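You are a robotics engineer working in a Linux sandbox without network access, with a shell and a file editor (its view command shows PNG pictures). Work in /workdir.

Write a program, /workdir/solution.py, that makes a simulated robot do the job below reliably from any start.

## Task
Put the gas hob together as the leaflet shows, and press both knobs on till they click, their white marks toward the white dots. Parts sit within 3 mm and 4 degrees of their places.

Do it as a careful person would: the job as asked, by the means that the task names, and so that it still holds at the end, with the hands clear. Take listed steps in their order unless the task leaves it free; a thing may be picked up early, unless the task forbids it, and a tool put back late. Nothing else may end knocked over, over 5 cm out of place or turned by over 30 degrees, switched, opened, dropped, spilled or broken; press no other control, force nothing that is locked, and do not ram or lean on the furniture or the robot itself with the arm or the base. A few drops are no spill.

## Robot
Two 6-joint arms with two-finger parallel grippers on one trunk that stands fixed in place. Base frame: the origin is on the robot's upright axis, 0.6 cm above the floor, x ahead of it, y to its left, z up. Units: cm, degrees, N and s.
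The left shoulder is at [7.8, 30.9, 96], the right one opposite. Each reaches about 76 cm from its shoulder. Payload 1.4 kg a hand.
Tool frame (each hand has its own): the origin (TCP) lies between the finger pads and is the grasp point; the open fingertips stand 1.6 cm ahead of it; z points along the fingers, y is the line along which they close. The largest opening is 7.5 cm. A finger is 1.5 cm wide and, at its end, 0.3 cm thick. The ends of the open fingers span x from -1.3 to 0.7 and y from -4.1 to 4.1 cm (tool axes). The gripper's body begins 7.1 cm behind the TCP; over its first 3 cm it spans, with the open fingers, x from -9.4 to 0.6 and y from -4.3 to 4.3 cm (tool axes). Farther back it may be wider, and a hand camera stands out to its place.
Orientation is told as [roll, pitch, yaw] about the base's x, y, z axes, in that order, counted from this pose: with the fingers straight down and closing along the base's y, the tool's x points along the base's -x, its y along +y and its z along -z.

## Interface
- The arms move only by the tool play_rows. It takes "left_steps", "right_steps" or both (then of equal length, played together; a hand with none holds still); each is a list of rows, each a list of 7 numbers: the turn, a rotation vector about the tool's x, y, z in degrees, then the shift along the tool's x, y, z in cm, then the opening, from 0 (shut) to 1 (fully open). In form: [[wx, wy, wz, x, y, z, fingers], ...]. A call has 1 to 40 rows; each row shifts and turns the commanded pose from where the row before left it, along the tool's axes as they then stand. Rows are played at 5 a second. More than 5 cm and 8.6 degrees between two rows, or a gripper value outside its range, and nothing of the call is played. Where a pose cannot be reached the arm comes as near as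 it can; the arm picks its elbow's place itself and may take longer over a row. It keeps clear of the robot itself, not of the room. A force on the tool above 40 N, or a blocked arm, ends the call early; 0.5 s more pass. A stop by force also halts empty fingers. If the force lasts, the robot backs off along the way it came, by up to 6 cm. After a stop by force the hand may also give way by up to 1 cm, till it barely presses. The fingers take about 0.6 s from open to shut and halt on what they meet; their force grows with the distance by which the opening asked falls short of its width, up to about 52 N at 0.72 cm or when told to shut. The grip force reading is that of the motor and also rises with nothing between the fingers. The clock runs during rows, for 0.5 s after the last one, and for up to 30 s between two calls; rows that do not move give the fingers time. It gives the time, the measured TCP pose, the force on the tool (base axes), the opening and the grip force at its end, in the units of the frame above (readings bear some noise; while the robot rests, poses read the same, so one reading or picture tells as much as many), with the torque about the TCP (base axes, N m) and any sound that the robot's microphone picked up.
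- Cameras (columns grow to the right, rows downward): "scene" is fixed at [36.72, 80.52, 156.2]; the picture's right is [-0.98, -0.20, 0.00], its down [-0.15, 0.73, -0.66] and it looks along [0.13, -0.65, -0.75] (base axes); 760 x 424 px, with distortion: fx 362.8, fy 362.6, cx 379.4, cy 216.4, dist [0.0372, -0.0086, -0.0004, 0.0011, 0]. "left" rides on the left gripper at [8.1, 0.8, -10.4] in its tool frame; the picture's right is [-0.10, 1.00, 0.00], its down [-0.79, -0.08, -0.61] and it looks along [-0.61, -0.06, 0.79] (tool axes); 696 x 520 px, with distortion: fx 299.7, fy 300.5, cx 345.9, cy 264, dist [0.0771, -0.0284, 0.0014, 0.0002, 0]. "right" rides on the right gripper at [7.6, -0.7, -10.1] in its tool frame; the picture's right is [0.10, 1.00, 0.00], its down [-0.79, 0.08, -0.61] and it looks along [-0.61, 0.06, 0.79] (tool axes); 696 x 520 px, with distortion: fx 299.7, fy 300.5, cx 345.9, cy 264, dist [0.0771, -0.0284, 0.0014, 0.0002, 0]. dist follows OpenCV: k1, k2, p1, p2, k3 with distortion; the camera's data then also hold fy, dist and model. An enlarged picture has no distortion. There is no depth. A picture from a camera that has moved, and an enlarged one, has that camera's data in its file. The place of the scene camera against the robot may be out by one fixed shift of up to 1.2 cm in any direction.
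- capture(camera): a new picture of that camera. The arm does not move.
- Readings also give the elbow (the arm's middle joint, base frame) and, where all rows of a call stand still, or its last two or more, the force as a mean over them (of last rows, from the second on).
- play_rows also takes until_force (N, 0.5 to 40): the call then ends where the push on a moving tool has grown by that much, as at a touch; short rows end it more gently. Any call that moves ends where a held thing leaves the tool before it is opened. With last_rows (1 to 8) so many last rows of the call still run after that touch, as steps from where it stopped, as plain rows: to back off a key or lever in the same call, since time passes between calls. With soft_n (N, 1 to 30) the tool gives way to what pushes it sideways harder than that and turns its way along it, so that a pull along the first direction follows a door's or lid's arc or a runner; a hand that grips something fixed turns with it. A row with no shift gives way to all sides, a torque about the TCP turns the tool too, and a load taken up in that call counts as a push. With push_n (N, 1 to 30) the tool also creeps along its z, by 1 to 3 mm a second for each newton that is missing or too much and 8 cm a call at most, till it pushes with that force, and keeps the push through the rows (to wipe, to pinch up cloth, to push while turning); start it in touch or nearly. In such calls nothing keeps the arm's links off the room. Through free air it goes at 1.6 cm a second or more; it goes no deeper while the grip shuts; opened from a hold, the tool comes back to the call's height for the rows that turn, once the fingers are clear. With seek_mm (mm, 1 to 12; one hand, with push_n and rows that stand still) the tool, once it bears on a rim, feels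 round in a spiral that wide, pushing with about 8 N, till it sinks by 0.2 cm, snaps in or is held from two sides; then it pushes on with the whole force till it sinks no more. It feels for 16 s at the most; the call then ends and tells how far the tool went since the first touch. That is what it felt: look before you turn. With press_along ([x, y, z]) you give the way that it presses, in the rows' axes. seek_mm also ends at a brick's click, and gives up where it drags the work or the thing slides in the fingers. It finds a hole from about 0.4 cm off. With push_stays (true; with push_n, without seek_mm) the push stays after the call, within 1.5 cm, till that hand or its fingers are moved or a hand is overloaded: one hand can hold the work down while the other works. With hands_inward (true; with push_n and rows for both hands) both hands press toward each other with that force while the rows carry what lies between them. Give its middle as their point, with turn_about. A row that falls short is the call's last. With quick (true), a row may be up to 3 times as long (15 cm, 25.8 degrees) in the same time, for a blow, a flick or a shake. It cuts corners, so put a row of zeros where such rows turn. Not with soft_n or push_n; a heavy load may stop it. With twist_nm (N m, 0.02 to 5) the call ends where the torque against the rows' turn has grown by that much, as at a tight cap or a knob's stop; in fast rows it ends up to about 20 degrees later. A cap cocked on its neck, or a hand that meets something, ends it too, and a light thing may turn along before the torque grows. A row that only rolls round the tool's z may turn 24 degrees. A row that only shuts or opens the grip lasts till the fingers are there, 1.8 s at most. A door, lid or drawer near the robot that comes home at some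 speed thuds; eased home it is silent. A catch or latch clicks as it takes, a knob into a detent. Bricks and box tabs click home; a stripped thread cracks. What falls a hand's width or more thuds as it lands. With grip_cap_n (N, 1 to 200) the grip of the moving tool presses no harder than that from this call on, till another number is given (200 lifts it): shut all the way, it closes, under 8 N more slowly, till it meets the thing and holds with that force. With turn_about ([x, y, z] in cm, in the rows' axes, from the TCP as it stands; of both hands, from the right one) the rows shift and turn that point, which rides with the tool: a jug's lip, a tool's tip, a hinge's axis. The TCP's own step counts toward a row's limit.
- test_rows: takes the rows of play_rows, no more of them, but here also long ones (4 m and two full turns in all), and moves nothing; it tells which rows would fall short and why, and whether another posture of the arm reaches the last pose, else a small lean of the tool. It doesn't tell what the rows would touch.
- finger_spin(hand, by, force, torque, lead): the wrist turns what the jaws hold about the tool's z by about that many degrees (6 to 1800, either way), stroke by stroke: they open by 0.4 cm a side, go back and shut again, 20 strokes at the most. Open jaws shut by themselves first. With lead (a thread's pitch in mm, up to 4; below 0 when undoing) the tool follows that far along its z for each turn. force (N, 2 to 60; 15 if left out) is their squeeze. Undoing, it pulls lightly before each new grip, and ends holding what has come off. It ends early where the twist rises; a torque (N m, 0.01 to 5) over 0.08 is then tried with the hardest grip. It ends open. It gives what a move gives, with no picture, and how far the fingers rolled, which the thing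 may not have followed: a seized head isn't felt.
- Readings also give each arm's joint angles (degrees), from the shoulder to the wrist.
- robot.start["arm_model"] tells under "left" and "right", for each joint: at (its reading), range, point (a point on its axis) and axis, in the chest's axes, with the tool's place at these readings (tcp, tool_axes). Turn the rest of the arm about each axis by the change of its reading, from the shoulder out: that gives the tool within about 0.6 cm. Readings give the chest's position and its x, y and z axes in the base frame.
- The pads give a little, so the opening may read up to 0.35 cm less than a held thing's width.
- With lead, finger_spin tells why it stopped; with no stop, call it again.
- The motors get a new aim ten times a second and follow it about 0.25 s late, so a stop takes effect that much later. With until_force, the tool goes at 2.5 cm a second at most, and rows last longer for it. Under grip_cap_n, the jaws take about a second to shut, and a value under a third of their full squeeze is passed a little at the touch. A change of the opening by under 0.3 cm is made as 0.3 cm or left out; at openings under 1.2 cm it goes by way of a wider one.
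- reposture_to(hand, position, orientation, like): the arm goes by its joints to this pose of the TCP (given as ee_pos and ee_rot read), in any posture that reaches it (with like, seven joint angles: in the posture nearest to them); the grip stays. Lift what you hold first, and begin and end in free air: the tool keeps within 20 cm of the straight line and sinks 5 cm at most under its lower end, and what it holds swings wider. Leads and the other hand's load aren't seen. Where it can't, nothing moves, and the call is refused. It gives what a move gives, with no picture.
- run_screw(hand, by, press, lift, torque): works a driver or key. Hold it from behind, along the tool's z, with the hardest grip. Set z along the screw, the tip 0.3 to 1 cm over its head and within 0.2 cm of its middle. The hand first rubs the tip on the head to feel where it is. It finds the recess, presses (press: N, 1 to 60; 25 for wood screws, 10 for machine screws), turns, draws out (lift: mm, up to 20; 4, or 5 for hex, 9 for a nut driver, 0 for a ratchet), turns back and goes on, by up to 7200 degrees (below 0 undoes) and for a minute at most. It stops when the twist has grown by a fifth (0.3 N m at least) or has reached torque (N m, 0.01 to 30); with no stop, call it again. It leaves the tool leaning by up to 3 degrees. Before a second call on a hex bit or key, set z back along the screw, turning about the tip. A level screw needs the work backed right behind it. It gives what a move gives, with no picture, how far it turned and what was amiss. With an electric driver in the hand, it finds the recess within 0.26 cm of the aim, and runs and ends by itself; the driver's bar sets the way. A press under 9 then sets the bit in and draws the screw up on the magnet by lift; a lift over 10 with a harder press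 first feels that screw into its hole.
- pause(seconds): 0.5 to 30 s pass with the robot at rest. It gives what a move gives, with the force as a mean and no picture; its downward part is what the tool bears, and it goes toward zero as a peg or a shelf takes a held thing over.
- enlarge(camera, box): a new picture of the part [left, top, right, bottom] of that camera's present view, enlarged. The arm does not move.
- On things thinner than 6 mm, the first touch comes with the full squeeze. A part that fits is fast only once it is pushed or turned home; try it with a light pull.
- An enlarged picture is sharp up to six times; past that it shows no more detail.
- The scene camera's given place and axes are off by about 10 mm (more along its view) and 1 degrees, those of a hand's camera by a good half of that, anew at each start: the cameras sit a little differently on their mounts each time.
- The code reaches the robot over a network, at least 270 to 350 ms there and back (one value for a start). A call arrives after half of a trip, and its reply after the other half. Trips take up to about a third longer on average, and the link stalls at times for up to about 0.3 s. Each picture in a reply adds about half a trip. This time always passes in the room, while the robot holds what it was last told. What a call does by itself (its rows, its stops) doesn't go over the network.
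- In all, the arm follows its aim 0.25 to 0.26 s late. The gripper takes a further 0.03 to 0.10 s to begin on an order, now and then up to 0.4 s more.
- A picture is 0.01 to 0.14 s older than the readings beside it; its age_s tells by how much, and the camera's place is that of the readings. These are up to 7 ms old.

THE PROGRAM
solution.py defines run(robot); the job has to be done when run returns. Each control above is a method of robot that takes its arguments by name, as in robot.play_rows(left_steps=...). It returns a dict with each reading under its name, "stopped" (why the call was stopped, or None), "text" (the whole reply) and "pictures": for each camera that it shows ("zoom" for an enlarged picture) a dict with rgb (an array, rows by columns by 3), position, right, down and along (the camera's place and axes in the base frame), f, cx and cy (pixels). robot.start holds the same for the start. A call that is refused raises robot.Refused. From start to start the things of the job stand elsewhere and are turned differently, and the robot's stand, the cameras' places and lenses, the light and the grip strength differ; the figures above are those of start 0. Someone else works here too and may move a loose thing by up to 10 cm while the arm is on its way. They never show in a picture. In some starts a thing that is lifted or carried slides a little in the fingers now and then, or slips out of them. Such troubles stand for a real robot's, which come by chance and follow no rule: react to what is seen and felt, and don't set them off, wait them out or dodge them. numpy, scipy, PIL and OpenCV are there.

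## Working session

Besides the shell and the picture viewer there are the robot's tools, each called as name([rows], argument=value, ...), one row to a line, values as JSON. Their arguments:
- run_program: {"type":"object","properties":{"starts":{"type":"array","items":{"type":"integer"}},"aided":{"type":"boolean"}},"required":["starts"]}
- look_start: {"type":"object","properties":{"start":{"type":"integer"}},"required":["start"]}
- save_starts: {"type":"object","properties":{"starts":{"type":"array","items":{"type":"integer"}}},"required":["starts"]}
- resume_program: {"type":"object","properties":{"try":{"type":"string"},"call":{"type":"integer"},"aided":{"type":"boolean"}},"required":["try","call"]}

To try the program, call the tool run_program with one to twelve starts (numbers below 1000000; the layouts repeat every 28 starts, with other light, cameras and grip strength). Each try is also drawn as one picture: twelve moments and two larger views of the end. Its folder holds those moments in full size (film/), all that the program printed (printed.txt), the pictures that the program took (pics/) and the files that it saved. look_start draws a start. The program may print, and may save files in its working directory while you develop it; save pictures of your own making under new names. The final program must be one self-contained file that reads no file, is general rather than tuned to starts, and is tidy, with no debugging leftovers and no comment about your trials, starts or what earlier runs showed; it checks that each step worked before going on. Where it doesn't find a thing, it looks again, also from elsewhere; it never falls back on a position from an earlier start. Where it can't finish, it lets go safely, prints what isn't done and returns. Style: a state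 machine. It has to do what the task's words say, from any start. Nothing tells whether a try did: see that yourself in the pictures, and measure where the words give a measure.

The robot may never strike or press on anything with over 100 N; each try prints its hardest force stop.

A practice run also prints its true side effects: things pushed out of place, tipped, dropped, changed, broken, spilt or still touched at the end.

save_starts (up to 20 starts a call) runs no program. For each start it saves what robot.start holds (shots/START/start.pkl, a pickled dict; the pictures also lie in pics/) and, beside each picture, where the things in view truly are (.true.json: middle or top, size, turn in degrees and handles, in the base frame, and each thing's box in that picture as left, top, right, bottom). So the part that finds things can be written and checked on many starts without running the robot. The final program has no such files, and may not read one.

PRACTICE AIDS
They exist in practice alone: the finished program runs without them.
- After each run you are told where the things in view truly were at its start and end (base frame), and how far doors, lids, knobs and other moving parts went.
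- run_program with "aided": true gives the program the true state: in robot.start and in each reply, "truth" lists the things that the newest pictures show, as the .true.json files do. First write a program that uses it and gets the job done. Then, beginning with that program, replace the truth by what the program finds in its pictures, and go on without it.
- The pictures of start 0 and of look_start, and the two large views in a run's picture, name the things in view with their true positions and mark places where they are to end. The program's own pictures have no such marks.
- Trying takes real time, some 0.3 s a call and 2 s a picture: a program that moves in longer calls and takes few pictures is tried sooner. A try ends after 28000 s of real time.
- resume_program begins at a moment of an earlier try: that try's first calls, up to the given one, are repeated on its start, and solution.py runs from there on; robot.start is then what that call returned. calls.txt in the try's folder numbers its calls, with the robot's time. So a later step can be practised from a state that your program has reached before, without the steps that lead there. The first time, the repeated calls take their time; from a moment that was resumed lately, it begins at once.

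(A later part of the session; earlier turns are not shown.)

```bash
cd /workdir && cat src/3_vision.py src/5_world.py
```

```text
# ---------------------------------------------------------------- pictures

@dataclass
class Fit:
    pose: np.ndarray
    score: float
    covariance: np.ndarray
    samples: int


class Picture:
    """An undistorted picture with its camera's pose and its edges, sorted by direction."""

    DIRECTIONS = 12

    def __init__(self, shot):
        self.focal = np.array([shot["f"], shot.get("fy", shot["f"])], float)
        self.centre = np.array([shot["cx"], shot["cy"]], float)
        axes = np.column_stack([shot["right"], shot["down"], shot["along"]])
        self.camera = pose(shot["position"], Rotation.from_matrix(axes).as_matrix())
        self.rgb = np.ascontiguousarray(shot["rgb"], np.uint8)
        self.size = np.array(self.rgb.shape[1::-1])
        self.usable = np.ones(self.rgb.shape[:2], np.uint8)
        if shot.get("dist") is not None:
            self._undistort(np.array(shot["dist"], float))
        self.usable = cv2.erode(self.usable, np.ones((9, 9)), borderValue=0)
        self._find_edges()

    def _undistort(self, distortion):
        matrix = np.array([[self.focal[0], 0, self.centre[0]], [0, self.focal[1], self.centre[1]], [0, 0, 1]])
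        maps = cv2.initUndistortRectifyMap(matrix, distortion, None, matrix, self.size.tolist(), cv2.CV_32F)
        self.rgb = cv2.remap(self.rgb, *maps, cv2.INTER_CUBIC, borderMode=cv2.BORDER_REPLICATE)
        self.usable = cv2.remap(self.usable, *maps, cv2.INTER_NEAREST)

    def _find_edges(self):
        smooth = cv2.GaussianBlur(20 * np.sqrt(self.rgb.astype(np.float32) + 20), (0, 0), 1.1)
        dx, dy = cv2.Sobel(smooth, -1, 1, 0) / 8, cv2.Sobel(smooth, -1, 0, 1) / 8
        xx, xy, yy = (dx * dx).sum(2), (dx * dy).sum(2), (dy * dy).sum(2)
        angle = 0.5 * np.arctan2(2 * xy, xx - yy)
        slope = np.sqrt((xx + yy + np.hypot(xx - yy, 2 * xy)) / 2)
        row, column = np.indices(slope.shape, np.float32)
        cos, sin = np.cos(angle), np.sin(angle)
        ahead = cv2.remap(slope, column + cos, row + sin, cv2.INTER_CUBIC)
        behind = cv2.remap(slope, column - cos, row - sin, cv2.INTER_CUBIC)
        grain = max(np.percentile(slope[self.usable > 0], 30), 0.2)
        crest = (slope >= ahead) & (slope > behind) & (slope > 2.6 * grain) & (self.usable > 0)
        shift = 0.5 * (behind - ahead)[crest] / ((behind - 2 * slope + ahead)[crest] - 1e-9)
        self.normals = np.c_[cos[crest], sin[crest]]
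        self.edges = np.c_[column[crest], row[crest]] + shift[:, None] * self.normals
        self.slopes = slope[crest]
        self.weights = np.minimum(self.slopes / (6 * grain), 1)
        numbers = np.cumsum(crest).reshape(crest.shape) - 1
        self.nearest = np.zeros((self.DIRECTIONS,) + crest.shape, np.int32)
        for index in range(self.DIRECTIONS):
            chosen = crest & (np.abs(np.sin(angle - index * np.pi / self.DIRECTIONS)) < 0.29)
            if chosen.any():
                _, labels = cv2.distanceTransformWithLabels((~chosen).astype(np.uint8), cv2.DIST_L2, 3,
                                                            labelType=cv2.DIST_LABEL_PIXEL)
                self.nearest[index] = numbers[chosen][labels - 1]

    def project(self, points):
        local = apply(inverse(self.camera), points)
        return local[..., :2] / np.maximum(local[..., 2:], 1e-3) * self.focal + self.centre

    def on_plane(self, pixels, height):
        """Where the pixels' rays meet a level plane; far away for rays that miss it."""
        rays = np.c_[(pixels - self.centre) / self.focal, np.ones(len(pixels))] @ self.camera[:3, :3].T
        return self.camera[:3, 3] + rays * ((height - self.camera[2, 3]) / np.minimum(rays[:, 2:], -1e-3))

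    def index(self, pixels):
        whole = np.clip(np.rint(pixels), 0, self.size - 1).astype(int)
        return whole[..., 1], whole[..., 0]

    def blank(self, corners):
        """Leave out what lies behind a convex body."""
        outline = cv2.convexHull(np.clip(self.project(corners), -9000, 9000).astype(np.int32))
        cv2.fillConvexPoly(self.usable, outline, 0)
        cv2.polylines(self.usable, [outline], True, 0, int(self.focal[0] / 100) + 3)

    def shows(self, points, others):
        """Which points are in view and not hidden by other things."""
        seen = self.usable[self.index(self.project(points))] > 0
        for thing in others:
            seen[seen] = ~thing.body.hides(points[seen], self.camera[:3, 3], 0.1)
        return seen

    def colour(self, points, others=()):
        """The median colour at those of the points that are in view."""
        pixels = self.project(points[self.shows(points, others)])
        return np.median(self.rgb[self.index(pixels)], axis=0) + 1.0 if len(pixels) else None

    def clutter(self, points):
        """How strong the edges inside an outline are, for that outline's length."""
        outline = cv2.convexHull(np.clip(self.project(points), -9000, 9000).astype(np.int32))
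        inside = cv2.fillConvexPoly(np.zeros_like(self.usable), outline, 1) * self.usable
        return (inside[self.index(self.edges)] * self.slopes ** 2).sum() / (cv2.arcLength(outline, True) + 1)

    def spots(self, cue, height, middle, reach, yaws=(0.0,), count=4):
        """The level poses within reach of the middle at which most of a flat cue's edges show."""
        cell, bins = (0.25 if len(yaws) == 1 else 0.5), 8
        rim = int(np.linalg.norm(cue[:, :2], axis=1).max() / cell) + 2
        inner = 2 * int(reach / cell)
        corner = middle[:2] - (inner / 2 + rim) * cell
        plane = height + cue[:, 2].mean()
        points = self.on_plane(self.edges, plane)
        ways = self.on_plane(self.edges + self.normals[:, ::-1] * [-1, 1], plane) - points
        cells = np.rint((points[:, :2] - corner) / cell).astype(int)
        inside = ((cells >= 0) & (cells < inner + 2 * rim)).all(1)
        heading = np.floor(np.arctan2(ways[inside, 1], ways[inside, 0]) * bins / np.pi).astype(int)
        maps = np.zeros((bins,) + (inner + 2 * rim,) * 2, np.float32)
        for neighbour in (0, 1):
            np.maximum.at(maps, ((heading + neighbour) % bins, *cells[inside].T), self.weights[inside])
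        maps = [np.maximum(layer, 0.8 * cv2.dilate(layer, np.ones((3, 3)))) for layer in maps]
        votes = np.zeros((len(yaws), inner, inner), np.float32)
        for layer, yaw in zip(votes, yaws):
            for x, y, _, dx, dy, _ in placed(cue[::len(cue) // 90 + 1], level((0, 0, 0), yaw)):
                row, column = rim + round(x / cell), rim + round(y / cell)
                layer += maps[round(np.arctan2(dy, dx) * bins / np.pi) % bins][row:row + inner, column:column + inner]
        best = cv2.GaussianBlur(votes.max(0), (0, 0), 0.7)
        peaks = np.argwhere((best == cv2.dilate(best, np.ones((11, 11)))) & (best > 0))
        peaks = peaks[np.argsort(-best[tuple(peaks.T)])[:count]]
        return [level([*(corner + (peak + rim) * cell), height], yaws[votes[:, peak[0], peak[1]].argmax()])
                for peak in peaks]

    def outline(self, shape, frame, others, limit=450):
        """The shape's visible edge samples, evenly spaced in the picture."""
        points = apply(frame, shape.edges[:, :3])
        hidden = Group(shape.solids, frame).hides(points, self.camera[:3, 3], -0.04)
        edges = shape.edges[~hidden][self.shows(points[~hidden], others)]
        ends = self.project(apply(frame, [edges[:, :3], edges[:, :3] + edges[:, 3:]]))
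        run = np.cumsum(np.r_[0, np.linalg.norm(ends[1] - ends[0], axis=1)])
        return edges[np.diff(run // max(3.0, run[-1] / limit)) > 0]

    def fit(self, shape, guess, doubt, others=(), pivot=None, starts=60):
        """Fit a shape's edges near a guessed pose; doubt is the covariance of its twist about the pivot."""
        pivot = guess[:3, 3] if pivot is None else pivot
        root = np.linalg.cholesky(doubt)
        random = np.random.default_rng(0)
        best, scatter, result = np.zeros(6), np.eye(6), Fit(guess, 0.0, doubt, 0)
        for reach in (12, 4, 3):
            edges = self.outline(shape, result.pose, others)
            if len(edges) < 12 or len(self.edges) < 12:
                return Fit(guess, 0.0, doubt, 0)
            trials = best + random.normal(size=(starts, 6)) @ scatter.T * np.linspace(0, 1.8, starts)[:, None]
            best, score, left = self._descend(edges, guess, pivot, root, trials, reach)
            result = Fit(twisted(guess, root @ best, pivot), score, root @ left @ root.T, len(edges))
            scatter = np.linalg.cholesky(inverse(inverse(left) / 300 + np.eye(6)))
            starts = min(starts, 40)
        return result

    def _descend(self, edges, guess, pivot, root, trials, reach):
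        """Pull many trial twists onto the nearest picture edges and return the best."""
        axes = self.camera[:3, :3]
        arms, ways = apply(guess, edges[:, :3]) - pivot, edges[:, 3:] @ guess[:3, :3].T
        for width in np.r_[np.geomspace(reach, 1.0, 8), 1.0, 1.0]:
            twists = trials @ root.T
            rotations = turn(twists[:, :3]).transpose(0, 2, 1)
            lever = arms @ rotations
            local = (lever + (pivot + twists[:, 3:] - self.camera[:3, 3])[:, None]) @ axes
            way = ways @ (rotations @ axes)
            depth = np.maximum(local[..., 2:], 1.0)
            flat = local[..., :2] / depth
            along = unit(way[..., :2] - flat * way[..., 2:])
            normal = along[..., ::-1] * [-1, 1]
            direction = np.rint(np.arctan2(normal[..., 1], normal[..., 0]) * self.DIRECTIONS / np.pi).astype(int)
            pixels = flat * self.focal + self.centre
            found = self.nearest[(direction % self.DIRECTIONS,) + self.index(pixels)]
            gap = self.edges[found] - pixels
            miss = (gap * normal).sum(2)
            slide = np.maximum(np.abs((gap * along).sum(2)) - 1, 0)
            closeness = 1 / (1 + (miss ** 2 + slide ** 2) / width ** 2)
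            support = self.weights[found] * closeness
            pull = normal * self.focal
            pull = np.concatenate([pull, -(pull * flat).sum(2, keepdims=True)], 2) / depth @ axes.T
            jacobian = np.concatenate([np.radians(np.cross(lever, pull)), pull], 2) @ root
            weighted = jacobian * (0.3 * support * closeness / width ** 2)[..., None]
            stiffness = weighted.transpose(0, 2, 1) @ jacobian + np.eye(6)
            order = np.argsort((trials ** 2).sum(1) - support.sum(1))
            order = order[:max(8, len(order) // 2)] if width < 2.2 else order
            step = np.linalg.solve(stiffness, ((weighted * miss[..., None]).sum(1) - trials)[..., None])
            trials = (trials + step[..., 0])[order]
        return trials[0], support[order[0]].mean(), inverse(stiffness[order[0]])


# ---------------------------------------------------------------- what is where

@dataclass(eq=False)
class Thing:
    shape: Shape
    pose: np.ndarray = None
    sure: bool = False  # whether the last look at its place showed it there

    @property
    def body(self):
        return Group(self.shape.solids, self.pose)

    @property
    def place(self):
        return self.pose[:3, 3]


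class Calibration:
    """A Kalman filter over the hob's place and both arms' errors, fed by pictures of the hob."""

    HOB_SPREAD = np.array([5.0, 5.0, 5.0, 10.0])

    def __init__(self, hob, arms):
        self.hob, self.arms = hob, arms
        self.state = np.zeros(4 + len(arms) * len(Arm.ERROR_SPREAD))
        self.spread = np.r_[self.HOB_SPREAD, np.tile(Arm.ERROR_SPREAD, len(arms))]
        self.doubt = np.diag(self.spread ** 2)
        self.slots = dict(zip(arms, np.arange(4, len(self.state)).reshape(len(arms), -1)))
        self.postures = {arm: arm.joints for arm in arms}

    def _hob_in_tool(self, state, arm):
        return inverse(arm.true_chain(arm.joints, state[self.slots[arm]])[0]) @ level(state[:3], state[3])

    def _publish(self):
        self.hob.pose = level(self.state[:3], self.state[3])
        for arm in self.arms:
            arm.errors = self.state[self.slots[arm]]

    def _fade(self, arm):
        """What was learnt about one posture says the less the farther the arm has moved since."""
        kept = np.ones(len(self.state))
        kept[self.slots[arm][-6:]] = 0.95 * np.exp(-np.abs(arm.joints - self.postures[arm]).max() / 40)
        self.state = self.state * kept
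        self.doubt = self.doubt * np.outer(kept, kept) + np.diag((1 - kept ** 2) * self.spread ** 2)
        self.postures[arm] = arm.joints
        self._publish()

    def _effect(self, arm):
        """How the hob seems to twist about the tool as each entry of the state changes."""
        tool = arm.tool
        return np.column_stack([
            twist_between(self.hob.pose, tool @ self._hob_in_tool(self.state + 0.01 * step, arm), tool[:3, 3]) / 0.01
            for step in np.eye(len(self.state))])

    def anchor(self, arm, fit, afresh):
        """Take in a fit that had no guess to go by; afresh, the hob's former place is forgotten."""
        if afresh:
            self.state[:4] = *fit.pose[:3, 3], yaw_of(fit.pose)
            self.doubt[:4], self.doubt[:, :4] = 0, 0
            self.doubt[:4, :4] = np.diag(self.HOB_SPREAD ** 2)
        self._fade(arm)
        self._absorb(arm, fit)

    def _absorb(self, arm, fit):
        effect = self._effect(arm)
        expected = effect @ self.doubt @ effect.T
        gain = self.doubt @ effect.T @ inverse(expected)
        seen = inverse(arm.tool) @ fit.pose
        for _ in range(2):
            self.state = self.state + gain @ twist_between(self.hob.pose, arm.tool @ seen, arm.tool[:3, 3])
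            self._publish()
        self.doubt = self.doubt + gain @ (fit.covariance - expected) @ gain.T

    def sight(self, arm, picture, others=()):
        """Fit the hob in a picture just taken; on success correct the arm's and the picture's pose."""
        self._fade(arm)
        effect = self._effect(arm)
        picture.camera = arm.tool @ arm.mount
        for slack, starts, surplus in ((1, 100, 0.13), (4, 400, 0)):
            fit = picture.fit(self.hob.shape, self.hob.pose, slack * effect @ self.doubt @ effect.T, others,
                              arm.tool[:3, 3], starts)
            if fit.score >= self.hob.shape.enough + surplus and fit.samples >= 60:
                self._absorb(arm, fit)
                picture.camera = arm.tool @ arm.mount
                return True
        return False


def calibrate_mount(arm):
    """Find where the camera sits on the hand from the outline of the open fingers."""
    shape, tool = finger_outline(arm.opening), arm.tool
    tips = apply(tool, FINGERTIP)
    for around, doubt in ((None, spread(0.25, 0.25, 0.5, 0.5)),
                          (apply(tool, [(0, -5, 2.5), (0, 5, -3)]), spread(0.15, 0.15, 0.1, 0.1))):
        fit = arm.look(around).fit(shape, tool, doubt, pivot=tips, starts=300)
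        if fit.score < 0.5:
            return False
        arm.mount = inverse(fit.pose) @ tool @ arm.mount
    return True


def find_hob(picture, shape):
    """The hob, fitted to the largest red area in a picture; None if that is no hob."""
    red, green, blue = cv2.GaussianBlur(picture.rgb, (0, 0), 1.5).astype(float).transpose(2, 0, 1)
    mask = (red > 1.35 * green + 5) & (blue > green - 0.2 * (red - green)) & (red > 1.2 * blue) & (picture.usable > 0)
    mask = cv2.morphologyEx(mask.astype(np.uint8), cv2.MORPH_CLOSE, np.ones((9, 9)))
    areas = cv2.findContours(mask, cv2.RETR_EXTERNAL, cv2.CHAIN_APPROX_NONE)[0]
    if not areas:
        return None
    eye = picture.camera[:3, 3]
    border = picture.on_plane(max(areas, key=cv2.contourArea)[:, 0], eye[2] - 1) - eye
    middle, sides, angle = cv2.minAreaRect(border[:, :2].astype(np.float32))
    yaw = angle + 90 * (sides[0] > sides[1])
    fits = [picture.fit(shape, level(eye + depth * np.r_[middle, -1], yaw + flip), spread(3, 4, 2, 2), starts=400)
            for depth in (27, 44) / (np.sort(sides) + 1e-3) for flip in (0, 180)]
    best = max(fits, key=lambda fit: fit.score * (fit.samples > 150))
    return best if best.score > 0.62 and best.samples > 150 else None




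def finish_matches(picture, finish, frame, if_hidden):
    """Whether a fitted thing's surface looks as it should."""
    if finish is None:
        return True
    patch = apply(frame, finish.patch[:, :3])
    colour = picture.colour(patch)
    darker = colour if finish.darker is None else picture.colour(apply(frame, finish.darker[:, :3]))
    if colour is None or darker is None:
        return if_hidden
    if colour.sum() < finish.contrast * darker.sum() or finish.plain and picture.clutter(patch) > 130:
        return False
    red, green, blue = colour
    return blue < 0.5 * red if finish.brass else blue > 0.42 * red and green > 0.62 * red


class World:
    """The hob, the loose parts, and the trays and the leaflet that stand in the way."""

    SIGHT_RANGE = 48.0

    def __init__(self, shapes):
        self.hob = Thing(hob_shape(), sure=True)
        self.leaflet = Thing(leaflet_shape())
        self.trays = [Thing(tray_shape()), Thing(tray_shape())]
        self.loose = sorted((Thing(shape) for shape in shapes), key=lambda part: -len(part.shape.edges))

    @property
    def table(self):
        return self.hob.place[2] - HOB_HEIGHT

    def things(self, *without):
        return [thing for thing in [self.hob, self.leaflet] + self.trays + self.loose
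                if thing.pose is not None and thing not in without]

    def blockers(self, *without):
        """The things that may hide others."""
        return [thing for thing in self.things(*self.trays, *without) if thing.sure]

    def distance(self, points, *without):
        """How far each point is from the nearest thing."""
        gaps = points[..., 2] - self.table
        for thing in self.things(*without):
            near = np.linalg.norm(points[..., :2] - thing.place[:2], axis=-1) < thing.shape.radius + 7
            gaps[near] = np.minimum(gaps[near], thing.body.distance(points[near]))
        return gaps

    def refit(self, picture, thing, tilt, shift):
        """Fit a thing near its known pose; tells whether it is there."""
        yaw = 50 * shift / thing.shape.radius if thing.shape.period else 0
        fit = picture.fit(thing.shape, thing.pose, spread(tilt, yaw, shift, shift), self.blockers(thing))
        thing.sure = fit.score >= thing.shape.enough
        if thing.sure:
            thing.pose = fit.pose
        return thing.sure

    def scan(self, picture, middle, reach):
        """Check the things that a picture should show, then seek the missing ones around a point."""
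        known = self.things(self.hob, self.leaflet)
        shown = {thing: thing.place for thing in known if self._in_view(picture, thing, thing.pose)}
        for thing in shown:
            found = self.refit(picture, thing, 0.7, 0.3)
            thing.sure = found and finish_matches(picture, thing.shape.finish, thing.pose, True)
        shifts = [thing.place - before for thing, before in shown.items()
                  if thing.sure and np.linalg.norm(thing.place - before) < 1.2]
        # A shift that they share is the arm's error here, so it holds for their unseen neighbours too.
        for thing in known:
            if shifts and thing not in shown and np.linalg.norm(thing.place - middle) < 25:
                thing.pose = pose(np.mean(shifts, axis=0)) @ thing.pose
        for thing in self.loose + self.trays:
            if not thing.sure:
                self._seek(picture, thing, middle, reach)

    def find_leaflet(self, picture):
        shape = self.leaflet.shape
        guesses = [self.hob.pose @ level((x, y, -HOB_HEIGHT)) for x in (21, 25, 29) for y in (-6, 0, 6)]
        fits = [picture.fit(shape, guess, spread(0.7, 6, 2, 0.3), [self.hob], starts=150) for guess in guesses]
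        best = max(fits, key=lambda fit: fit.score * (fit.samples > 150))
        if best.score >= shape.enough:
            self.leaflet.pose, self.leaflet.sure = best.pose, True

    def _in_view(self, picture, thing, frame):
        share = picture.shows(apply(frame, thing.shape.cue[:, :3]), self.blockers(thing)).mean()
        near = np.linalg.norm(frame[:3, 3] - picture.camera[:3, 3]) < self.SIGHT_RANGE
        return near and share > (0.45 if thing in self.trays else 0.65)

    def _seek(self, picture, thing, middle, reach):
        shape, others = thing.shape, self.blockers(thing)
        if thing in self.trays:
            spots = picture.spots(shape.cue, self.table, middle, reach, np.arange(0.0, 180, 2), 2)
            guesses = [spot for spot in spots
                       if all(np.linalg.norm(tray.place - spot[:3, 3]) > 26 for tray in self.trays if tray.sure)]
        else:
            guesses = [spot @ level((0, 0, 0), yaw) for height in (self.table + TRAY_FLOOR / 2, self.hob.place[2])
                       for spot in picture.spots(shape.cue, height, middle, reach)
                       if self._has_room(thing, spot[:3, 3]) for yaw in np.arange(0, shape.period or 1, 30)]
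        doubt = spread(0.7, 10 * bool(shape.period), 0.3, 0.3)
        fits = [picture.fit(shape, guess, doubt, others, starts=30) for guess in guesses
                if self._in_view(picture, thing, guess)]
        fits = [fit for fit in fits
                if fit.score >= shape.enough + 0.05 and finish_matches(picture, shape.finish, fit.pose, False)]
        if fits:
            thing.pose, thing.sure = max(fits, key=lambda fit: fit.score).pose, True

    def _has_room(self, part, place):
        """Whether a part could lie there: on the table or on the hob, and not inside something else."""
        local = apply(inverse(self.hob.pose), place)
        if (np.abs(local[:2]) < HOB_CORNER).all() != (local[2] > -HOB_HEIGHT / 2):
            return False
        taken = [other.place for other in self.loose if other.sure and other is not part]
        taken += [apply(self.hob.pose, (*seat, 0)) for seat in SEATS.values()]
        return all(np.linalg.norm(other[:2] - place[:2]) > 3.2 for other in taken)
```

```bash
cd /workdir && cat src/6_plan.py; cat dev/hook.py; cat dev/mk.sh dev/s.sh dev/ed.py dev/L.py dev/T.py; ls dev; ls
```

```text
# ---------------------------------------------------------------- planning

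PINCH_POINT = np.array([0.0, 0.0, 1.15])
LEANS = (0, 8, 15, 22, 28, 33, 38, 42, 46)
BLOCKED = 1000.0


def hand_points(opening):
    """Points that outline the hand in the tool frame, and the room that each needs around it."""
    rows = [(8.3, y, -10.9, 2.6) for y in (-0.75, 0.75)] + [(4, 0, -9.5, 2.5)]
    rows += [(-4.4, 0, z, 4.5) for z in (-13, -18, -24)]
    rows += [(x, y, -7.5, 1.6) for x in np.linspace(-9, 0, 5) for y in np.linspace(-4, 4, 5)]
    heights, backs, thicknesses = np.array(FINGER_SECTIONS[::-1]).T
    for z in (1.6, 1.3, 1.0, 0.6, 0.1, -0.6, -1.4, -2.3, -3.4, -4.7):
        back, thickness = np.interp(z, heights, backs), np.interp(z, heights, thicknesses)
        rows += [(x, side * (opening / 2 + y), z, 0.16 - 0.1 * z)
                 for x in np.linspace(back, 0.62, 5) for y in (0, thickness) for side in (1, -1)]
    return np.array(rows)[:, :3], np.array(rows)[:, 3]


def withdrawn(tools, distance):
    """The tool drawn back between the fingers' faces, as steeply as they allow."""
    closing = tools[..., :3, 1]
    return pose(distance * unit(UP - closing * closing[..., 2:])) @ tools


@dataclass
class Grasp:
    arm: Arm
    grip: Grip
    hold: np.ndarray  # the tool's pose in the part's frame
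    width: float
    cost: float
    yaw: float = 0.0  # of the part where it is set down

    @property
    def opening(self):
        return min(self.width + 2 * self.grip.gap, FULL_OPENING)


def grasp_styles(arm, shape):
    """The ways to hold a part, each with its grip point on the part's x axis."""
    for grip in shape.grips:
        tilts = [(lean, 0) for lean in LEANS] + list(itertools.product(LEANS[:3], grip.rolls))
        for (lean, roll), way in itertools.product(tilts, (1, -1)):
            axes = attitude(90 * way - 90 * (not grip.radial), lean, (roll + grip.slant) * way)
            tips = (np.array([(0.6, 0, 1.6), (-0.45, 0, 1.6)]) - PINCH_POINT) @ axes.T
            hold = pose((grip.radius, 0, grip.lowest - tips[:, 2].min()) - axes @ PINCH_POINT, axes)
            width = grip.width * np.cos(np.radians(roll)) + 0.8 * np.sin(np.radians(roll))
            cost = grip.cost + ((lean - 15) / 10) ** 2 + (4 + roll / 10) * (roll > 0)
            if width < FULL_OPENING - 1:
                yield Grasp(arm, grip, hold, width, cost)


class Planner:
    """Chooses grasps, viewpoints and ways that the arms reach without touching anything."""

    def __init__(self, world):
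        self.world = world

    def clearance(self, tools, opening, part=None, hold=None):
        """The hand's least room to spare at each pose; the part is no obstacle, and with a hold it rides along."""
        points, room = hand_points(opening)
        if hold is not None:
            carried = apply(inverse(hold), part.shape.hull)
            points, room = np.vstack([points, carried]), np.r_[room, np.zeros(len(carried))]
        return (self.world.distance(apply_each(tools, points), part) - room).min(1)

    @staticmethod
    def strain(arm, tools):
        """A cost for each pose that grows toward the ends of the joints' ranges."""
        joints, shortfall = arm.solve(tools)
        spare = np.minimum(joints - arm.limits[:, 0], arm.limits[:, 1] - joints)
        return (BLOCKED * (shortfall > 0.05) + (np.maximum(15 - spare, 0) ** 2).sum(1) / 50
                + (joints[:, 5] / 80) ** 2 + ((joints[:, 4] - 90) / 50) ** 2 + (joints[:, 0] / 50) ** 2)

    def _costs(self, grasp, tools, part):
        costs = self.strain(grasp.arm, tools)
        reached = costs < BLOCKED
        for distance, wanted in ((0, 0.35), (1, 0.5), (2.5, 0.6)):
            room = self.clearance(withdrawn(tools[reached], distance), grasp.opening, part)
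            costs[reached] += 8 * np.maximum(wanted - room, 0) + BLOCKED * (room < -0.15)
        return costs

    def grasp(self, arms, part, place, yaws):
        """The best grasp for taking a part to a place at one of the yaws; None if there is none."""
        best, least = None, BLOCKED
        targets = np.array([level(place, yaw) for yaw in yaws])
        styles = [style for arm in arms for style in grasp_styles(arm, part.shape)]
        for style in sorted(styles, key=lambda style: style.cost):
            if style.cost >= least:
                break
            holds = np.array([level((0, 0, 0), bearing) for bearing in style.grip.bearings]) @ style.hold
            taking = self._costs(style, part.pose @ holds, part)
            if style.cost + taking.min() >= least:
                continue
            hold = holds[taking.argmin()]
            putting = self._costs(style, raised(targets, 0.3) @ hold, part)
            cost = style.cost + taking.min() + putting.min()
            if cost < least:
                best, least = replace(style, hold=hold, cost=cost, yaw=yaws[putting.argmin()]), cost
        return best

    def viewpoint(self, arms, part, distance, swing=0.0):
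        """An arm and a tool pose from which its camera sees a part well, swung aside by about that angle."""
        options = np.array(list(itertools.product(range(-80, 81, 20), (5, 15, 25, 35, 45), (0, 3, 7))), float)
        cue = apply(part.pose, part.shape.cue[::8, :3])
        choices = []
        for arm in arms:
            axes = attitude(arm.bearing(part.place) + options[:, 0], options[:, 1])
            tools = pose(cue.mean(0) - axes[:, :, 2] * (distance + options[:, 2:]), axes)
            costs = self.strain(arm, tools) + (((options - (swing, 8, 0)) / (20, 15, 5)) ** 2).sum(1)
            costs += 20 * np.maximum(2.5 - self.clearance(tools, FULL_OPENING), 0)
            for index in np.argsort(costs)[:10]:
                eye = (tools[index] @ arm.mount)[:3, 3]
                hidden = np.any([thing.body.hides(cue, eye, 0) for thing in self.world.blockers(part)], axis=0)
                choices.append((costs[index] + 20 * hidden.mean(), arm, tools[index]))
        return min(choices, key=lambda choice: choice[0])[1:]

    def route(self, arm, goal, part=None, hold=None):
        """Legs up, across and down to a goal, at the lowest height at which the way across is clear."""
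        start, end = arm.tool, arm.solve(goal)[0]
        for height in min(start[2, 3], goal[2, 3]) + np.arange(0, 30, 1.0):
            first = arm.solve(raised(start, max(height - start[2, 3], 0)), arm.joints)[0]
            last = arm.solve(raised(goal, max(height - goal[2, 3], 0)), end)[0]
            across = arm.line(first, last)
            if self.clearance(arm.true_chain(across)[0], arm.opening, part, hold).min() > 1.6:
                legs = [arm.line(arm.joints, first), across, arm.line(last, end)]
                return [leg for leg in legs if leg is across or np.ptp(leg, axis=0).max() > 0.3]
        raise Trouble("no clear way for the arm")




# ---- development hooks
import pickle, time, sys
np.set_printoptions(precision=2, suppress=True, linewidth=200)
LOG=[]; SHOTS=[]; _out=open('log.txt','w'); say=print
def print(*a): say(*a,file=_out,flush=True)
_pi=Picture.__init__
def _init(s,shot):
    _pi(s,shot); s.no=len(SHOTS); d=dict(shot); d['rgb']=cv2.imencode('.png',np.asarray(shot['rgb']))[1]; SHOTS.append(d)
Picture.__init__=_init
_pf=Picture.fit
def _fit(s,shape,guess,doubt,others=(),pivot=None,starts=60):
    t=time.process_time(); r=_pf(s,shape,guess,doubt,others,pivot,starts)
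    pv=guess[:3,3] if pivot is None else pivot
    nm=getattr(shape,'name','?')
    print(f'   fit#{len(LOG)} p{s.no} {nm} {sys._getframe(1).f_code.co_name}<{sys._getframe(2).f_code.co_name}<{sys._getframe(3).f_code.co_name} sc {r.score:.2f} n {r.samples} d {twist_between(guess,r.pose,pv)} {time.process_time()-t:.1f}s')
    e=s.outline(shape,r.pose,others)
    LOG.append(dict(no=s.no,name=nm,camera=s.camera.copy(),guess=guess.copy(),doubt=doubt,pivot=pivot,others=[(getattr(o.shape,'name','?'),o.pose.copy()) for o in others],pose=r.pose,score=r.score,usable=cv2.imencode('.png',s.usable)[1],px=s.project(apply(r.pose,e[:,:3])),by='<'.join(sys._getframe(k).f_code.co_name for k in(2,3,4,5)),starts=starts))
    return r
Picture.fit=_fit
_nu=Arm.nudge; _pu=Arm._pulse; PULSES=[]
def _pulse(s,steps):
    b=s.joints; br=s.breakaway.copy(); _pu(s,steps); PULSES.append((steps,s.joints-b,br,s.load,b))
def _nudge(s,goal,point,tolerance,tries=8):
    n=len(PULSES); a=twist_between(s.tool,goal,apply(s.tool,point)); r=_nu(s,goal,point,tolerance,tries)
    print(f'   nudge {len(PULSES)-n} {a} -> {twist_between(s.tool,goal,apply(s.tool,point))} {r:.1f} F{s.force} t{s.reply["clock"]}')
    return r
Arm.nudge=_nudge; Arm._pulse=_pulse
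EXTRA={}
def _wrap(name):
    f=getattr(Assembly,name)
    def g(s):
        print(f'== {name} {s.arm.side} {s.step.name if s.step else ""} t{s.arm.reply["clock"]} real{time.time()-T0:.0f}'); r=f(s)
        if name=='plan':
            e=Rotation.from_matrix(s.grasp.hold[:3,:3]@np.diag([-1,1,-1.])).as_euler('xyz',degrees=True); print('   grasp',s.grasp.arm.side,s.grasp.grip.radius,e,round(s.grasp.cost,1),s.only_turning,'part',s.part.place,round(tilt_of(s.part.pose),1))
        if name=='inspect':
            f_=inverse(s.hob.pose)@s.part.pose; print('   SEATED',s.step.name,f_[:3,3]-s.step.home,round(tilt_of(f_),1),round(wrapped(yaw_of(f_),s.part.shape.period or 1e-6),1))
        return r
    setattr(Assembly,name,g)
for _s in State:
    if _s is not State.DONE: _wrap(_s.name.lower())
T0=time.time()
_so=Arm.set_opening; _pd=Arm.push_down; _hh=Assembly.height_over_home; _rd=Arm._read
def _set(s,o): _so(s,o); print(f'   open {o:.1f} -> {s.opening}')
def _push(s,q,F): a=s.tool; _pd(s,q,F); print('   push',max(F),twist_between(a,s.tool,a[:3,3]),s.force)
def _h(s): r=_hh(s); print('   height',s.part.place-s.home(),'open',s.arm.opening); return r
KEYS=set()
def _read(s,r):
    _rd(s,r)
    for k in r:
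        if 'sound' in k or 'hear' in k: print('   SOUND',k,r[k])
    if set(r)-KEYS: print('   keys',set(r)-KEYS); KEYS.update(r)
    if any(w in r.get('text','').lower() for w in('click','thud','sound')): print('   TEXT',r['text'][-200:].replace('\n',' | '))
Arm.set_opening=_set; Arm.push_down=_push; Assembly.height_over_home=_h; Arm._read=_read
_run=run
def run(robot):
    try: _run(robot)
    finally: pickle.dump(dict(log=LOG,shots=SHOTS,pulses=PULSES,extra=EXTRA),open('log.pkl','wb'))
#!/bin/bash
cd /workdir; cat src/[1-9]*.py "$@" > solution.py; python3 -c "import ast;ast.parse(open('solution.py').read())"
#!/bin/bash
for d in /workdir/runs/$1*; do echo "## $d $(grep '^==' $d/log.txt | tail -1 | grep -o 'real.*')"; grep -n -E "${2:-^[A-Z]|TEXT|SOUND}" $d/log.txt | cut -c1-${3:-170}; done
def ed(p,*pairs):
    p='/workdir/'+p; s=open(p).read()
    for a,b in zip(pairs[::2],pairs[1::2]):
        assert s.count(a)==1,(p,s.count(a),a); s=s.replace(a,b)
    open(p,'w').write(s)
def between(p,a,b,new):
    p='/workdir/'+p; s=open(p).read(); i=s.index(a); j=s.index(b,i+1); open(p,'w').write(s[:i]+new+s[j:])
# offline access to the solution's library + logs
import glob,pickle,sys
_src=''.join(open(f).read() for f in sorted(glob.glob('/workdir/src/*.py')))
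exec(compile(_src,'src','exec'))
np.set_printoptions(precision=2, suppress=True, linewidth=200)
def load(run):
    d=glob.glob(f'/workdir/runs/{run}*')[0] if not run.startswith('/') else run
    return pickle.load(open(d+'/log.pkl','rb'))
def pic(L,no,camera=None,usable=None):
    d=dict(L['shots'][no]); d['rgb']=cv2.imdecode(d['rgb'],-1); p=Picture(d)
    if camera is not None: p.camera=camera
    if usable is not None: p.usable=cv2.imdecode(usable,-1)
    return p
def mont(ims,cols,out,scale=1):
    h=max(i.shape[0] for i in ims); w=max(i.shape[1] for i in ims)
    rows=(len(ims)+cols-1)//cols; M=np.zeros((rows*h,cols*w,3),np.uint8)
    for k,i in enumerate(ims): M[k//cols*h:k//cols*h+i.shape[0],k%cols*w:k%cols*w+i.shape[1]]=i
    if scale!=1: M=cv2.resize(M,None,fx=scale,fy=scale,interpolation=cv2.INTER_AREA)
    cv2.imwrite('/workdir/view/'+out+'.png',M[...,::-1])
def label(im,t):
    im=im.copy(); cv2.putText(im,t,(5,25),0,0.8,(0,0,0),4); cv2.putText(im,t,(5,25),0,0.8,(255,255,0),2); return im
def dots(im,px,c=(0,255,0),r=1):
    for p in px:
        if np.abs(p).max()<5000: cv2.circle(im,(int(p[0]*16),int(p[1]*16)),r*12,c,-1,cv2.LINE_AA,4)
    return im
import json,glob,numpy as np
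def truth(s):
    out=[]
    for f in sorted(glob.glob(f'/workdir/shots/{s}/pics/*.true.json')):
        t=json.load(open(f))
        for x in (t if isinstance(t,list) else t['things']):
            if not any(y['name']==x['name'] and y.get('centre')==x.get('centre') for y in out): out.append(x)
    return out
B.py
L.py
T.py
c1.py
c10.py
c11.py
c2.py
c3.py
c4.py
c5.py
c6.py
c7.py
c8.py
c9.py
cal.py
d1.py
d2.py
d3.py
d4.py
d5.py
d6.py
d7.py
d8.py
d9.py
e1.py
e2.py
e3.py
e4.py
e5.py
e6.py
e7.py
e8.py
e9.py
ed.py
g1.py
g2.py
g3.py
g4.py
g5.py
g6.py
g7.py
g8.py
hook.py
k1.pkl
k1.py
k2.py
k3.py
lib0.py
mk.sh
mont.py
p1.py
q.py
rows.pkl
s.sh
sights.pkl
survey.py
survey2.py
survey3.py
t1.py
t2.py
t3.py
t4.py
t5.py
v.py
views.pkl
dev
pics
runs
shots
solution.py
src
start0
view
```

```bash
cd /workdir && ls runs | tail -8; d=$(ls -d runs/015*2 2>/dev/null | head -1); ls runs/015*; 
```

```text
012_start8
013_start26
013_start4
014_start1
015_start2
015_start23
015_start26
016_start23
runs/015_start2:
calls.txt
film
film.png
log.pkl
log.txt
pics
printed.txt
solution.py

runs/015_start23:
calls.txt
film
film.png
log.pkl
log.txt
pics
printed.txt
solution.py

runs/015_start26:
calls.txt
film
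film.png
log.pkl
log.txt
pics
printed.txt
solution.py
```

View /workdir/start0/pics/000_scene.png

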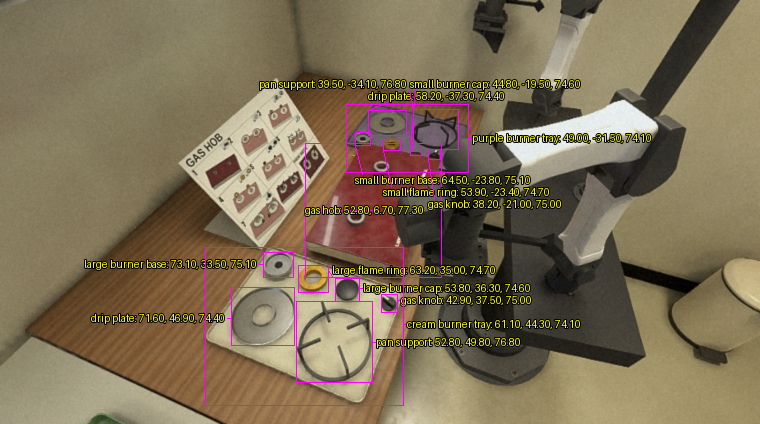

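```bash
cd /workdir && awk '/^== (seat|press|inspect)/{p=1} /^== (choose|locate)/{p=0} p' runs/015_start2/log.txt | sed -e 's/  */ /g' -e 's/<[a-z_<]*//' | cut -c1-170 | tail -130
```

```text
 height [-0. 0. 0.06] open 5.7
== inspect right small burner base (small burner) t419.3 real403
 open 7.4 -> 7.4
 open 7.5 -> 7.4
 fit#290 p73 hob sight sc 0.76 n 449 d [ 0.02 -0.05 -0.02 -0.05 -0.06 -0.05] 0.3s
 fit#291 p74 small burner base refit sc 0.82 n 450 d [ 0.32 -1.28 0. 0.03 0.01 -0.08] 0.1s
 SEATED small burner base (small burner) [ 0.03 0.02 -0.02] 0.1 -0.0
== seat right small flame ring (small burner) t466.6 real444
 fit#303 p84 hob sight sc 0.73 n 450 d [ 0.02 -0.02 -0.01 -0.01 -0.04 -0.01] 0.2s
 fit#304 p85 small flame ring refit sc 0.81 n 437 d [-0.05 0.06 0. -0.01 -0.01 0.01] 0.1s
 nudge 2 [ 0.04 -0.24 0.12 0.09 0.01 -0.5 ] -> [ 0.33 -0.25 -0.09 0.03 -0.06 -0.06] 0.9 F[ 0.9 1.2 -0.9] t475.5
 nudge 4 [ 0.33 -0.25 -0.09 0.03 -0.06 -0.61] -> [ 0.87 -0.59 0. 0.02 0.08 0.11] 1.1 F[ 1.5 1. -0.8] t481.3
 nudge 4 [ 0.87 -0.59 0. 0.02 0.08 -0.19] -> [ 0.6 -0.75 0.07 0.02 0.03 -0.08] 0.8 F[ 1.9 1.2 -0.8] t487.2
 height [-0.02 -0.03 0.08] open 5.7
== inspect right small flame ring (small burner) t487.2 real473
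 open 7.4 -> 7.4
 open 7.5 -> 7.4
 fit#305 p86 hob sight sc 0.74 n 449 d [ 0.01 -0.05 0.03 0. -0.02 -0.02] 0.2s
 fit#306 p87 small flame ring refit sc 0.83 n 449 d [ 0.53 -0.62 -0. 0.04 -0.01 -0.12] 0.1s
 SEATED small flame ring (small burner) [ 0.06 -0.01 -0.04] 0.1 0.0
== seat left large flame ring (large burner) t540.1 real516
 fit#318 p97 hob sight sc 0.80 n 449 d [ 0.02 -0.01 -0.09 -0.02 -0.04 0.01] 0.2s
 fit#319 p98 large flame ring refit sc 0.84 n 448 d [ 0.06 0.03 -0. -0.01 0.01 0.01] 0.1s
 nudge 1 [-0.22 -0.59 -0.15 0.19 -0.03 -0.06] -> [-0.12 -0.23 0.17 0.03 -0.02 -0.08] 0.5 F[-0.7 0.3 -1.9] t547.5
 nudge 2 [-0.12 -0.23 0.17 0.03 -0.02 -0.63] -> [-0.32 -0.62 -0.27 0.03 0. -0.03] 0.5 F[ 0.8 -0.3 -1. ] t550.4
 nudge 1 [-0.32 -0.62 -0.27 0.03 0. -0.33] -> [-0.47 -0.85 -0.01 0.03 -0.06 -0.01] 0.7 F[0.5 0.7 0.9] t551.9
 height [-0.03 0.06 0.01] open 1.62
== inspect left large flame ring (large burner) t551.9 real532
 open 3.2 -> 3.21
 open 7.5 -> 7.5
 fit#320 p99 hob sight sc 0.74 n 450 d [-0.03 -0.01 0.09 0.02 0.05 0.03] 0.3s
 fit#321 p100 large flame ring refit sc 0.87 n 449 d [-0.38 -0.87 -0. -0.01 -0.03 -0.11] 0.1s
 SEATED large flame ring (large burner) [-0.01 -0.04 -0.1 ] 0.1 -0.0
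== seat left large burner cap (large burner) t597.2 real572
 fit#335 p110 hob sight sc 0.76 n 450 d [-0.04 -0.03 -0.12 -0. -0.07 0.01] 0.3s
 fit#336 p111 large burner cap refit sc 0.78 n 212 d [-0.4 0.26 0. 0.02 -0.03 -0.05] 0.1s
 nudge 1 [ 0.11 -0.57 -0.14 0.05 -0.19 -0.04] -> [ 0.72 -0.55 0.01 0.01 0. -0.06] 0.9 F[ 1.1 0.8 -1.4] t604.6
 nudge 2 [ 0.72 -0.55 0.01 0.01 0. -0.61] -> [ 0.58 -0.71 0.01 -0.06 0.05 -0.09] 0.9 F[-0.3 0. -1.4] t607.5
 nudge 1 [ 0.58 -0.71 0.01 -0.06 0.05 -0.49] -> [ 0.23 -1.18 0.03 0.03 -0.01 -0.1 ] 1.0 F[-1.3 -0.1 2.9] t609.0
 height [-0.03 0.01 0.1 ] open 5.71
== inspect left large burner cap (large burner) t609.0 real584
 open 7.5 -> 7.5
 open 7.5 -> 7.5
 fit#337 p112 hob sight sc 0.68 n 449 d [-0.01 0.03 -0.03 -0.01 -0.03 -0.02] 0.3s
 fit#338 p113 large burner cap refit sc 0.94 n 177 d [ 0.21 -1.17 0. 0.1 0.23 -0.06] 0.0s
 SEATED large burner cap (large burner) [0.06 0.2 0.04] 0.0 0.0
== seat right small burner cap (small burner) t669.7 real642
 fit#352 p123 hob sight sc 0.71 n 450 d [ 0.07 0.02 0.1 -0.07 0.08 0.02] 0.3s
 fit#353 p124 small burner cap refit sc 0.74 n 137 d [ 0.4 0.46 -0. 0. 0.03 -0.03] 0.0s
 nudge 3 [-0.42 -0.65 0.34 -0.06 0.17 -0.57] -> [ 0.37 -0.54 0.02 -0.07 -0. 0.03] 1.0 F[-0.6 0.2 -0.8] t680.3
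 nudge 4 [ 0.37 -0.54 0.02 -0.07 -0. -0.52] -> [ 0.57 -1.01 -0. -0. -0.02 0.11] 1.1 F[1.5 0.3 0.3] t686.3
 nudge 4 [ 0.57 -1.01 -0. -0. -0.02 -0.29] -> [ 0.54 -0.79 -0.06 -0.1 -0.09 -0.24] 2.4 F[-0.1 -0.2 1.5] t692.2
 height [0.1 0.09 0.24] open 4.13
== inspect right small burner cap (small burner) t692.2 real694
 open 5.9 -> 5.92
 open 7.5 -> 7.5
 fit#354 p125 hob sight sc 0.66 n 450 d [-0.03 -0.01 0.03 -0.02 -0. 0. ] 0.3s
 fit#355 p126 small burner cap refit sc 0.95 n 129 d [ 0.37 -0.67 0. -0.25 0.19 -0.17] 0.1s
 SEATED small burner cap (small burner) [-0.09 0.27 0.07] 0.2 0.0
== seat right pan support (small burner) t753.7 real757
 fit#370 p136 hob sight sc 0.65 n 449 d [ 0.03 -0.1 0.12 -0.09 0.12 -0.01] 0.3s
 fit#371 p137 pan support refit sc 0.74 n 449 d [-0.02 0.01 -0.02 0. 0. -0. ] 0.2s
 nudge 1 [ 0.61 -1.04 0.32 0.39 0.47 -0.13] -> [-0.18 -0.28 -0.16 -0.04 0.02 -0.08] 0.6 F[ 1.3 0.9 -2.3] t761.8
 nudge 4 [-0.18 -0.28 -0.16 -0.04 0.02 -0.63] -> [-0.18 -1.1 -0.17 0.04 0.04 0.08] 0.8 F[ 1.9 0.1 -1.9] t767.7
 nudge 4 [-0.18 -1.1 -0.17 0.04 0.04 -0.62] -> [-0.15 -1.15 -0.1 -0.13 -0.01 -0.08] 1.3 F[ 0.6 0.4 -1.4] t773.5
 height [0.13 0.01 0.08] open 0.54
== inspect right pan support (small burner) t773.5 real785
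 open 2.2 -> 2.14
 open 7.5 -> 7.46
 fit#372 p138 hob sight sc 0.68 n 450 d [-0.07 0.05 -0.08 0.06 -0.08 -0.01] 0.3s
 fit#373 p139 pan support refit sc 0.81 n 449 d [-0.05 -1.33 0.13 0. 0.1 -0.15] 0.2s
 SEATED pan support (small burner) [ 0.22 0.25 -0.08] 0.2 0.3
== seat left pan support (large burner) t828.5 real836
 fit#390 p149 hob sight sc 0.65 n 449 d [-0.02 0.03 -0.11 0. -0.17 -0. ] 0.4s
 fit#391 p150 pan support refit sc 0.75 n 450 d [ 0. 0.04 0.01 -0. -0. -0. ] 0.2s
 nudge 2 [-0.41 -0.88 -0.19 0.43 -0.43 0.15] -> [ 0.42 -0.14 0.09 0.02 -0.06 0.04] 0.9 F[-0.1 -1. -2.3] t839.1
 nudge 2 [ 0.42 -0.14 0.09 0.02 -0.06 -0.51] -> [ 0.3 -0.47 0.04 -0.01 -0.02 0.02] 0.4 F[ 1.2 -0.8 -2.5] t842.0
 nudge 3 [ 0.3 -0.47 0.04 -0.01 -0.02 -0.68] -> [ 0.28 -0.92 -0.05 -0.06 -0.03 -0.01] 0.7 F[ 1. 0.4 -1.7] t846.4
 height [0.06 0.03 0.01] open 0.54
== inspect left pan support (large burner) t846.4 real860
 open 2.2 -> 2.14
 open 7.5 -> 7.46
 fit#392 p151 hob sight sc 0.69 n 450 d [-0.03 0.01 0.08 -0.02 0.06 -0.03] 0.4s
 fit#393 p152 pan support refit sc 0.78 n 450 d [ 0.27 -0.84 0. -0. -0.05 -0.06] 0.2s
 SEATED pan support (large burner) [-0.02 -0.09 -0.05] 0.1 0.0
== seat left knob (large burner) t924.6 real937
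 fit#408 p163 hob sight sc 0.67 n 449 d [ 0.07 -0.02 -0.04 -0.05 0.03 -0.01] 0.6s
 fit#409 p164 knob refit sc 0.78 n 328 d [ 0.2 -0.01 0.11 0. 0. -0. ] 0.1s
 nudge 2 [-0.75 -0.52 -0.1 0.08 -0.1 0.05] -> [-0.77 -0.19 -0.17 0.04 -0.02 0.12] 0.8 F[-0.2 0.7 0. ] t934.6
 nudge 4 [-0.77 -0.19 -0.17 0.04 -0.02 -0.43] -> [-0.85 -0.48 0.02 0. 0.06 0.06] 0.6 F[-0.2 0.8 0.3] t940.4
 nudge 2 [-0.85 -0.48 0.02 0. 0.06 -0.34] -> [-1.04 -0.62 0.05 0. 0.05 -0.08] 0.8 F[ 0.6 -0.1 -0.8] t943.4
 height [-0. -0.05 0.58] open 1.28
== press left knob (large burner) t943.4 real973
 push 12 [ 0.59 0.58 0.12 -0.05 0.14 -0.83] [ 0.8 -0.4 13.9]
 SOUND heard snap
 keys {'heard'}
 push 18 [ 0.03 0.08 0.04 -0.01 -0.02 -0.21] [-1.7 0.7 23.5]
 push 24 [ 0.69 0.66 0. -0.28 0.26 -0.49] [-0.6 -0.4 26.6]
 push 29 [ 0.04 0.08 -0.05 -0.01 -0. -0.09] [-1.5 1.3 32.5]
 keys {'left hand out of reach, approached as far as the arm can'}
 push 33 [ 0.01 0. 0. -0. 0.01 -0. ] [-0.5 0.5 33. ]
 push 8 [-1.08 -1.13 0.02 0.45 -0.39 0.9 ] [-1.1 1.5 6.5]
== inspect left knob (large burner) t952.9 real1014
 open 2.8 -> 2.79
 open 7.5 -> 7.5
 fit#410 p165 hob sight sc 0.68 n 450 d [-0.13 0.01 0.02 -0.07 0.02 -0.01] 0.6s
 fit#411 p166 knob refit sc 0.70 n 400 d [-0.87 -0.21 0.48 0.04 0.01 0.06] 0.1s
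 SEATED knob (large burner) [ 0.11 -0.02 -0.09] 0.8 0.6
== seat right knob (small burner) t1024.0 real1076
 fit#424 p176 hob sight sc 0.64 n 450 d [ 0.04 -0.02 0.09 -0.06 0.04 0.01] 0.6s
 fit#425 p177 knob refit sc 0.72 n 328 d [-0.15 -0. -0.14 -0.01 -0. 0.01] 0.1s
 nudge 1 [ 0.49 -0.4 0.05 0.18 0.17 -0.3 ] -> [ 0.26 -0.17 -0.04 0.04 -0.02 -0.02] 0.6 F[ 0.2 0.2 -0.5] t1032.9
 nudge 1 [ 0.26 -0.17 -0.04 0.04 -0.02 -0.57] -> [ 0.68 -0.4 -0.02 0.03 0. 0.03] 0.5 F[-0.1 1.3 -0.5] t1034.3
 nudge 2 [ 0.68 -0.4 -0.02 0.03 0. -0.37] -> [ 0.87 -0.6 0.03 -0.01 0.02 0.06] 0.7 F[ 1.3 -0.4 -0.3] t1037.3
 height [ 0.01 -0.02 0.44] open 1.26
== press right knob (small burner) t1037.3 real1091
 SOUND heard snap
 push 12 [-0.09 -0.19 -0. -0.02 -0.08 -0.6 ] [ 2.2 0.6 14.6]
 push 18 [-0.12 0.1 0.01 -0.1 -0.17 -0.15] [ 1.1 -1.5 22.6]
 push 24 [-0.11 0.1 0.05 -0.09 -0.08 -0.1 ] [ 0.8 -0.3 28.4]
 push 29 [-0.29 0.17 0.07 -0.15 -0.11 -0.37] [ 3. 0.5 31.7]
 keys {'right hand out of reach, approached as far as the arm can'}
 push 33 [-0.01 0.03 -0.08 0.01 -0.03 -0.03] [ 1.2 -0.2 35.9]
 push 8 [ 1.22 -0.8 0.06 0.33 0.47 0.77] [1. 1. 5.]
== inspect right knob (small burner) t1046.8 real1133
 open 2.8 -> 2.75
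 open 7.5 -> 7.5
 fit#426 p178 hob sight sc 0.63 n 450 d [ 0.02 -0. -0.1 0.01 -0.11 -0.02] 0.6s
 fit#427 p179 knob refit sc 0.61 n 402 d [ 0.2 0.63 0.43 0.06 0.07 -0.02] 0.1s
 SEATED knob (small burner) [ 0.08 0.07 -0.07] 0.6 0.5
```

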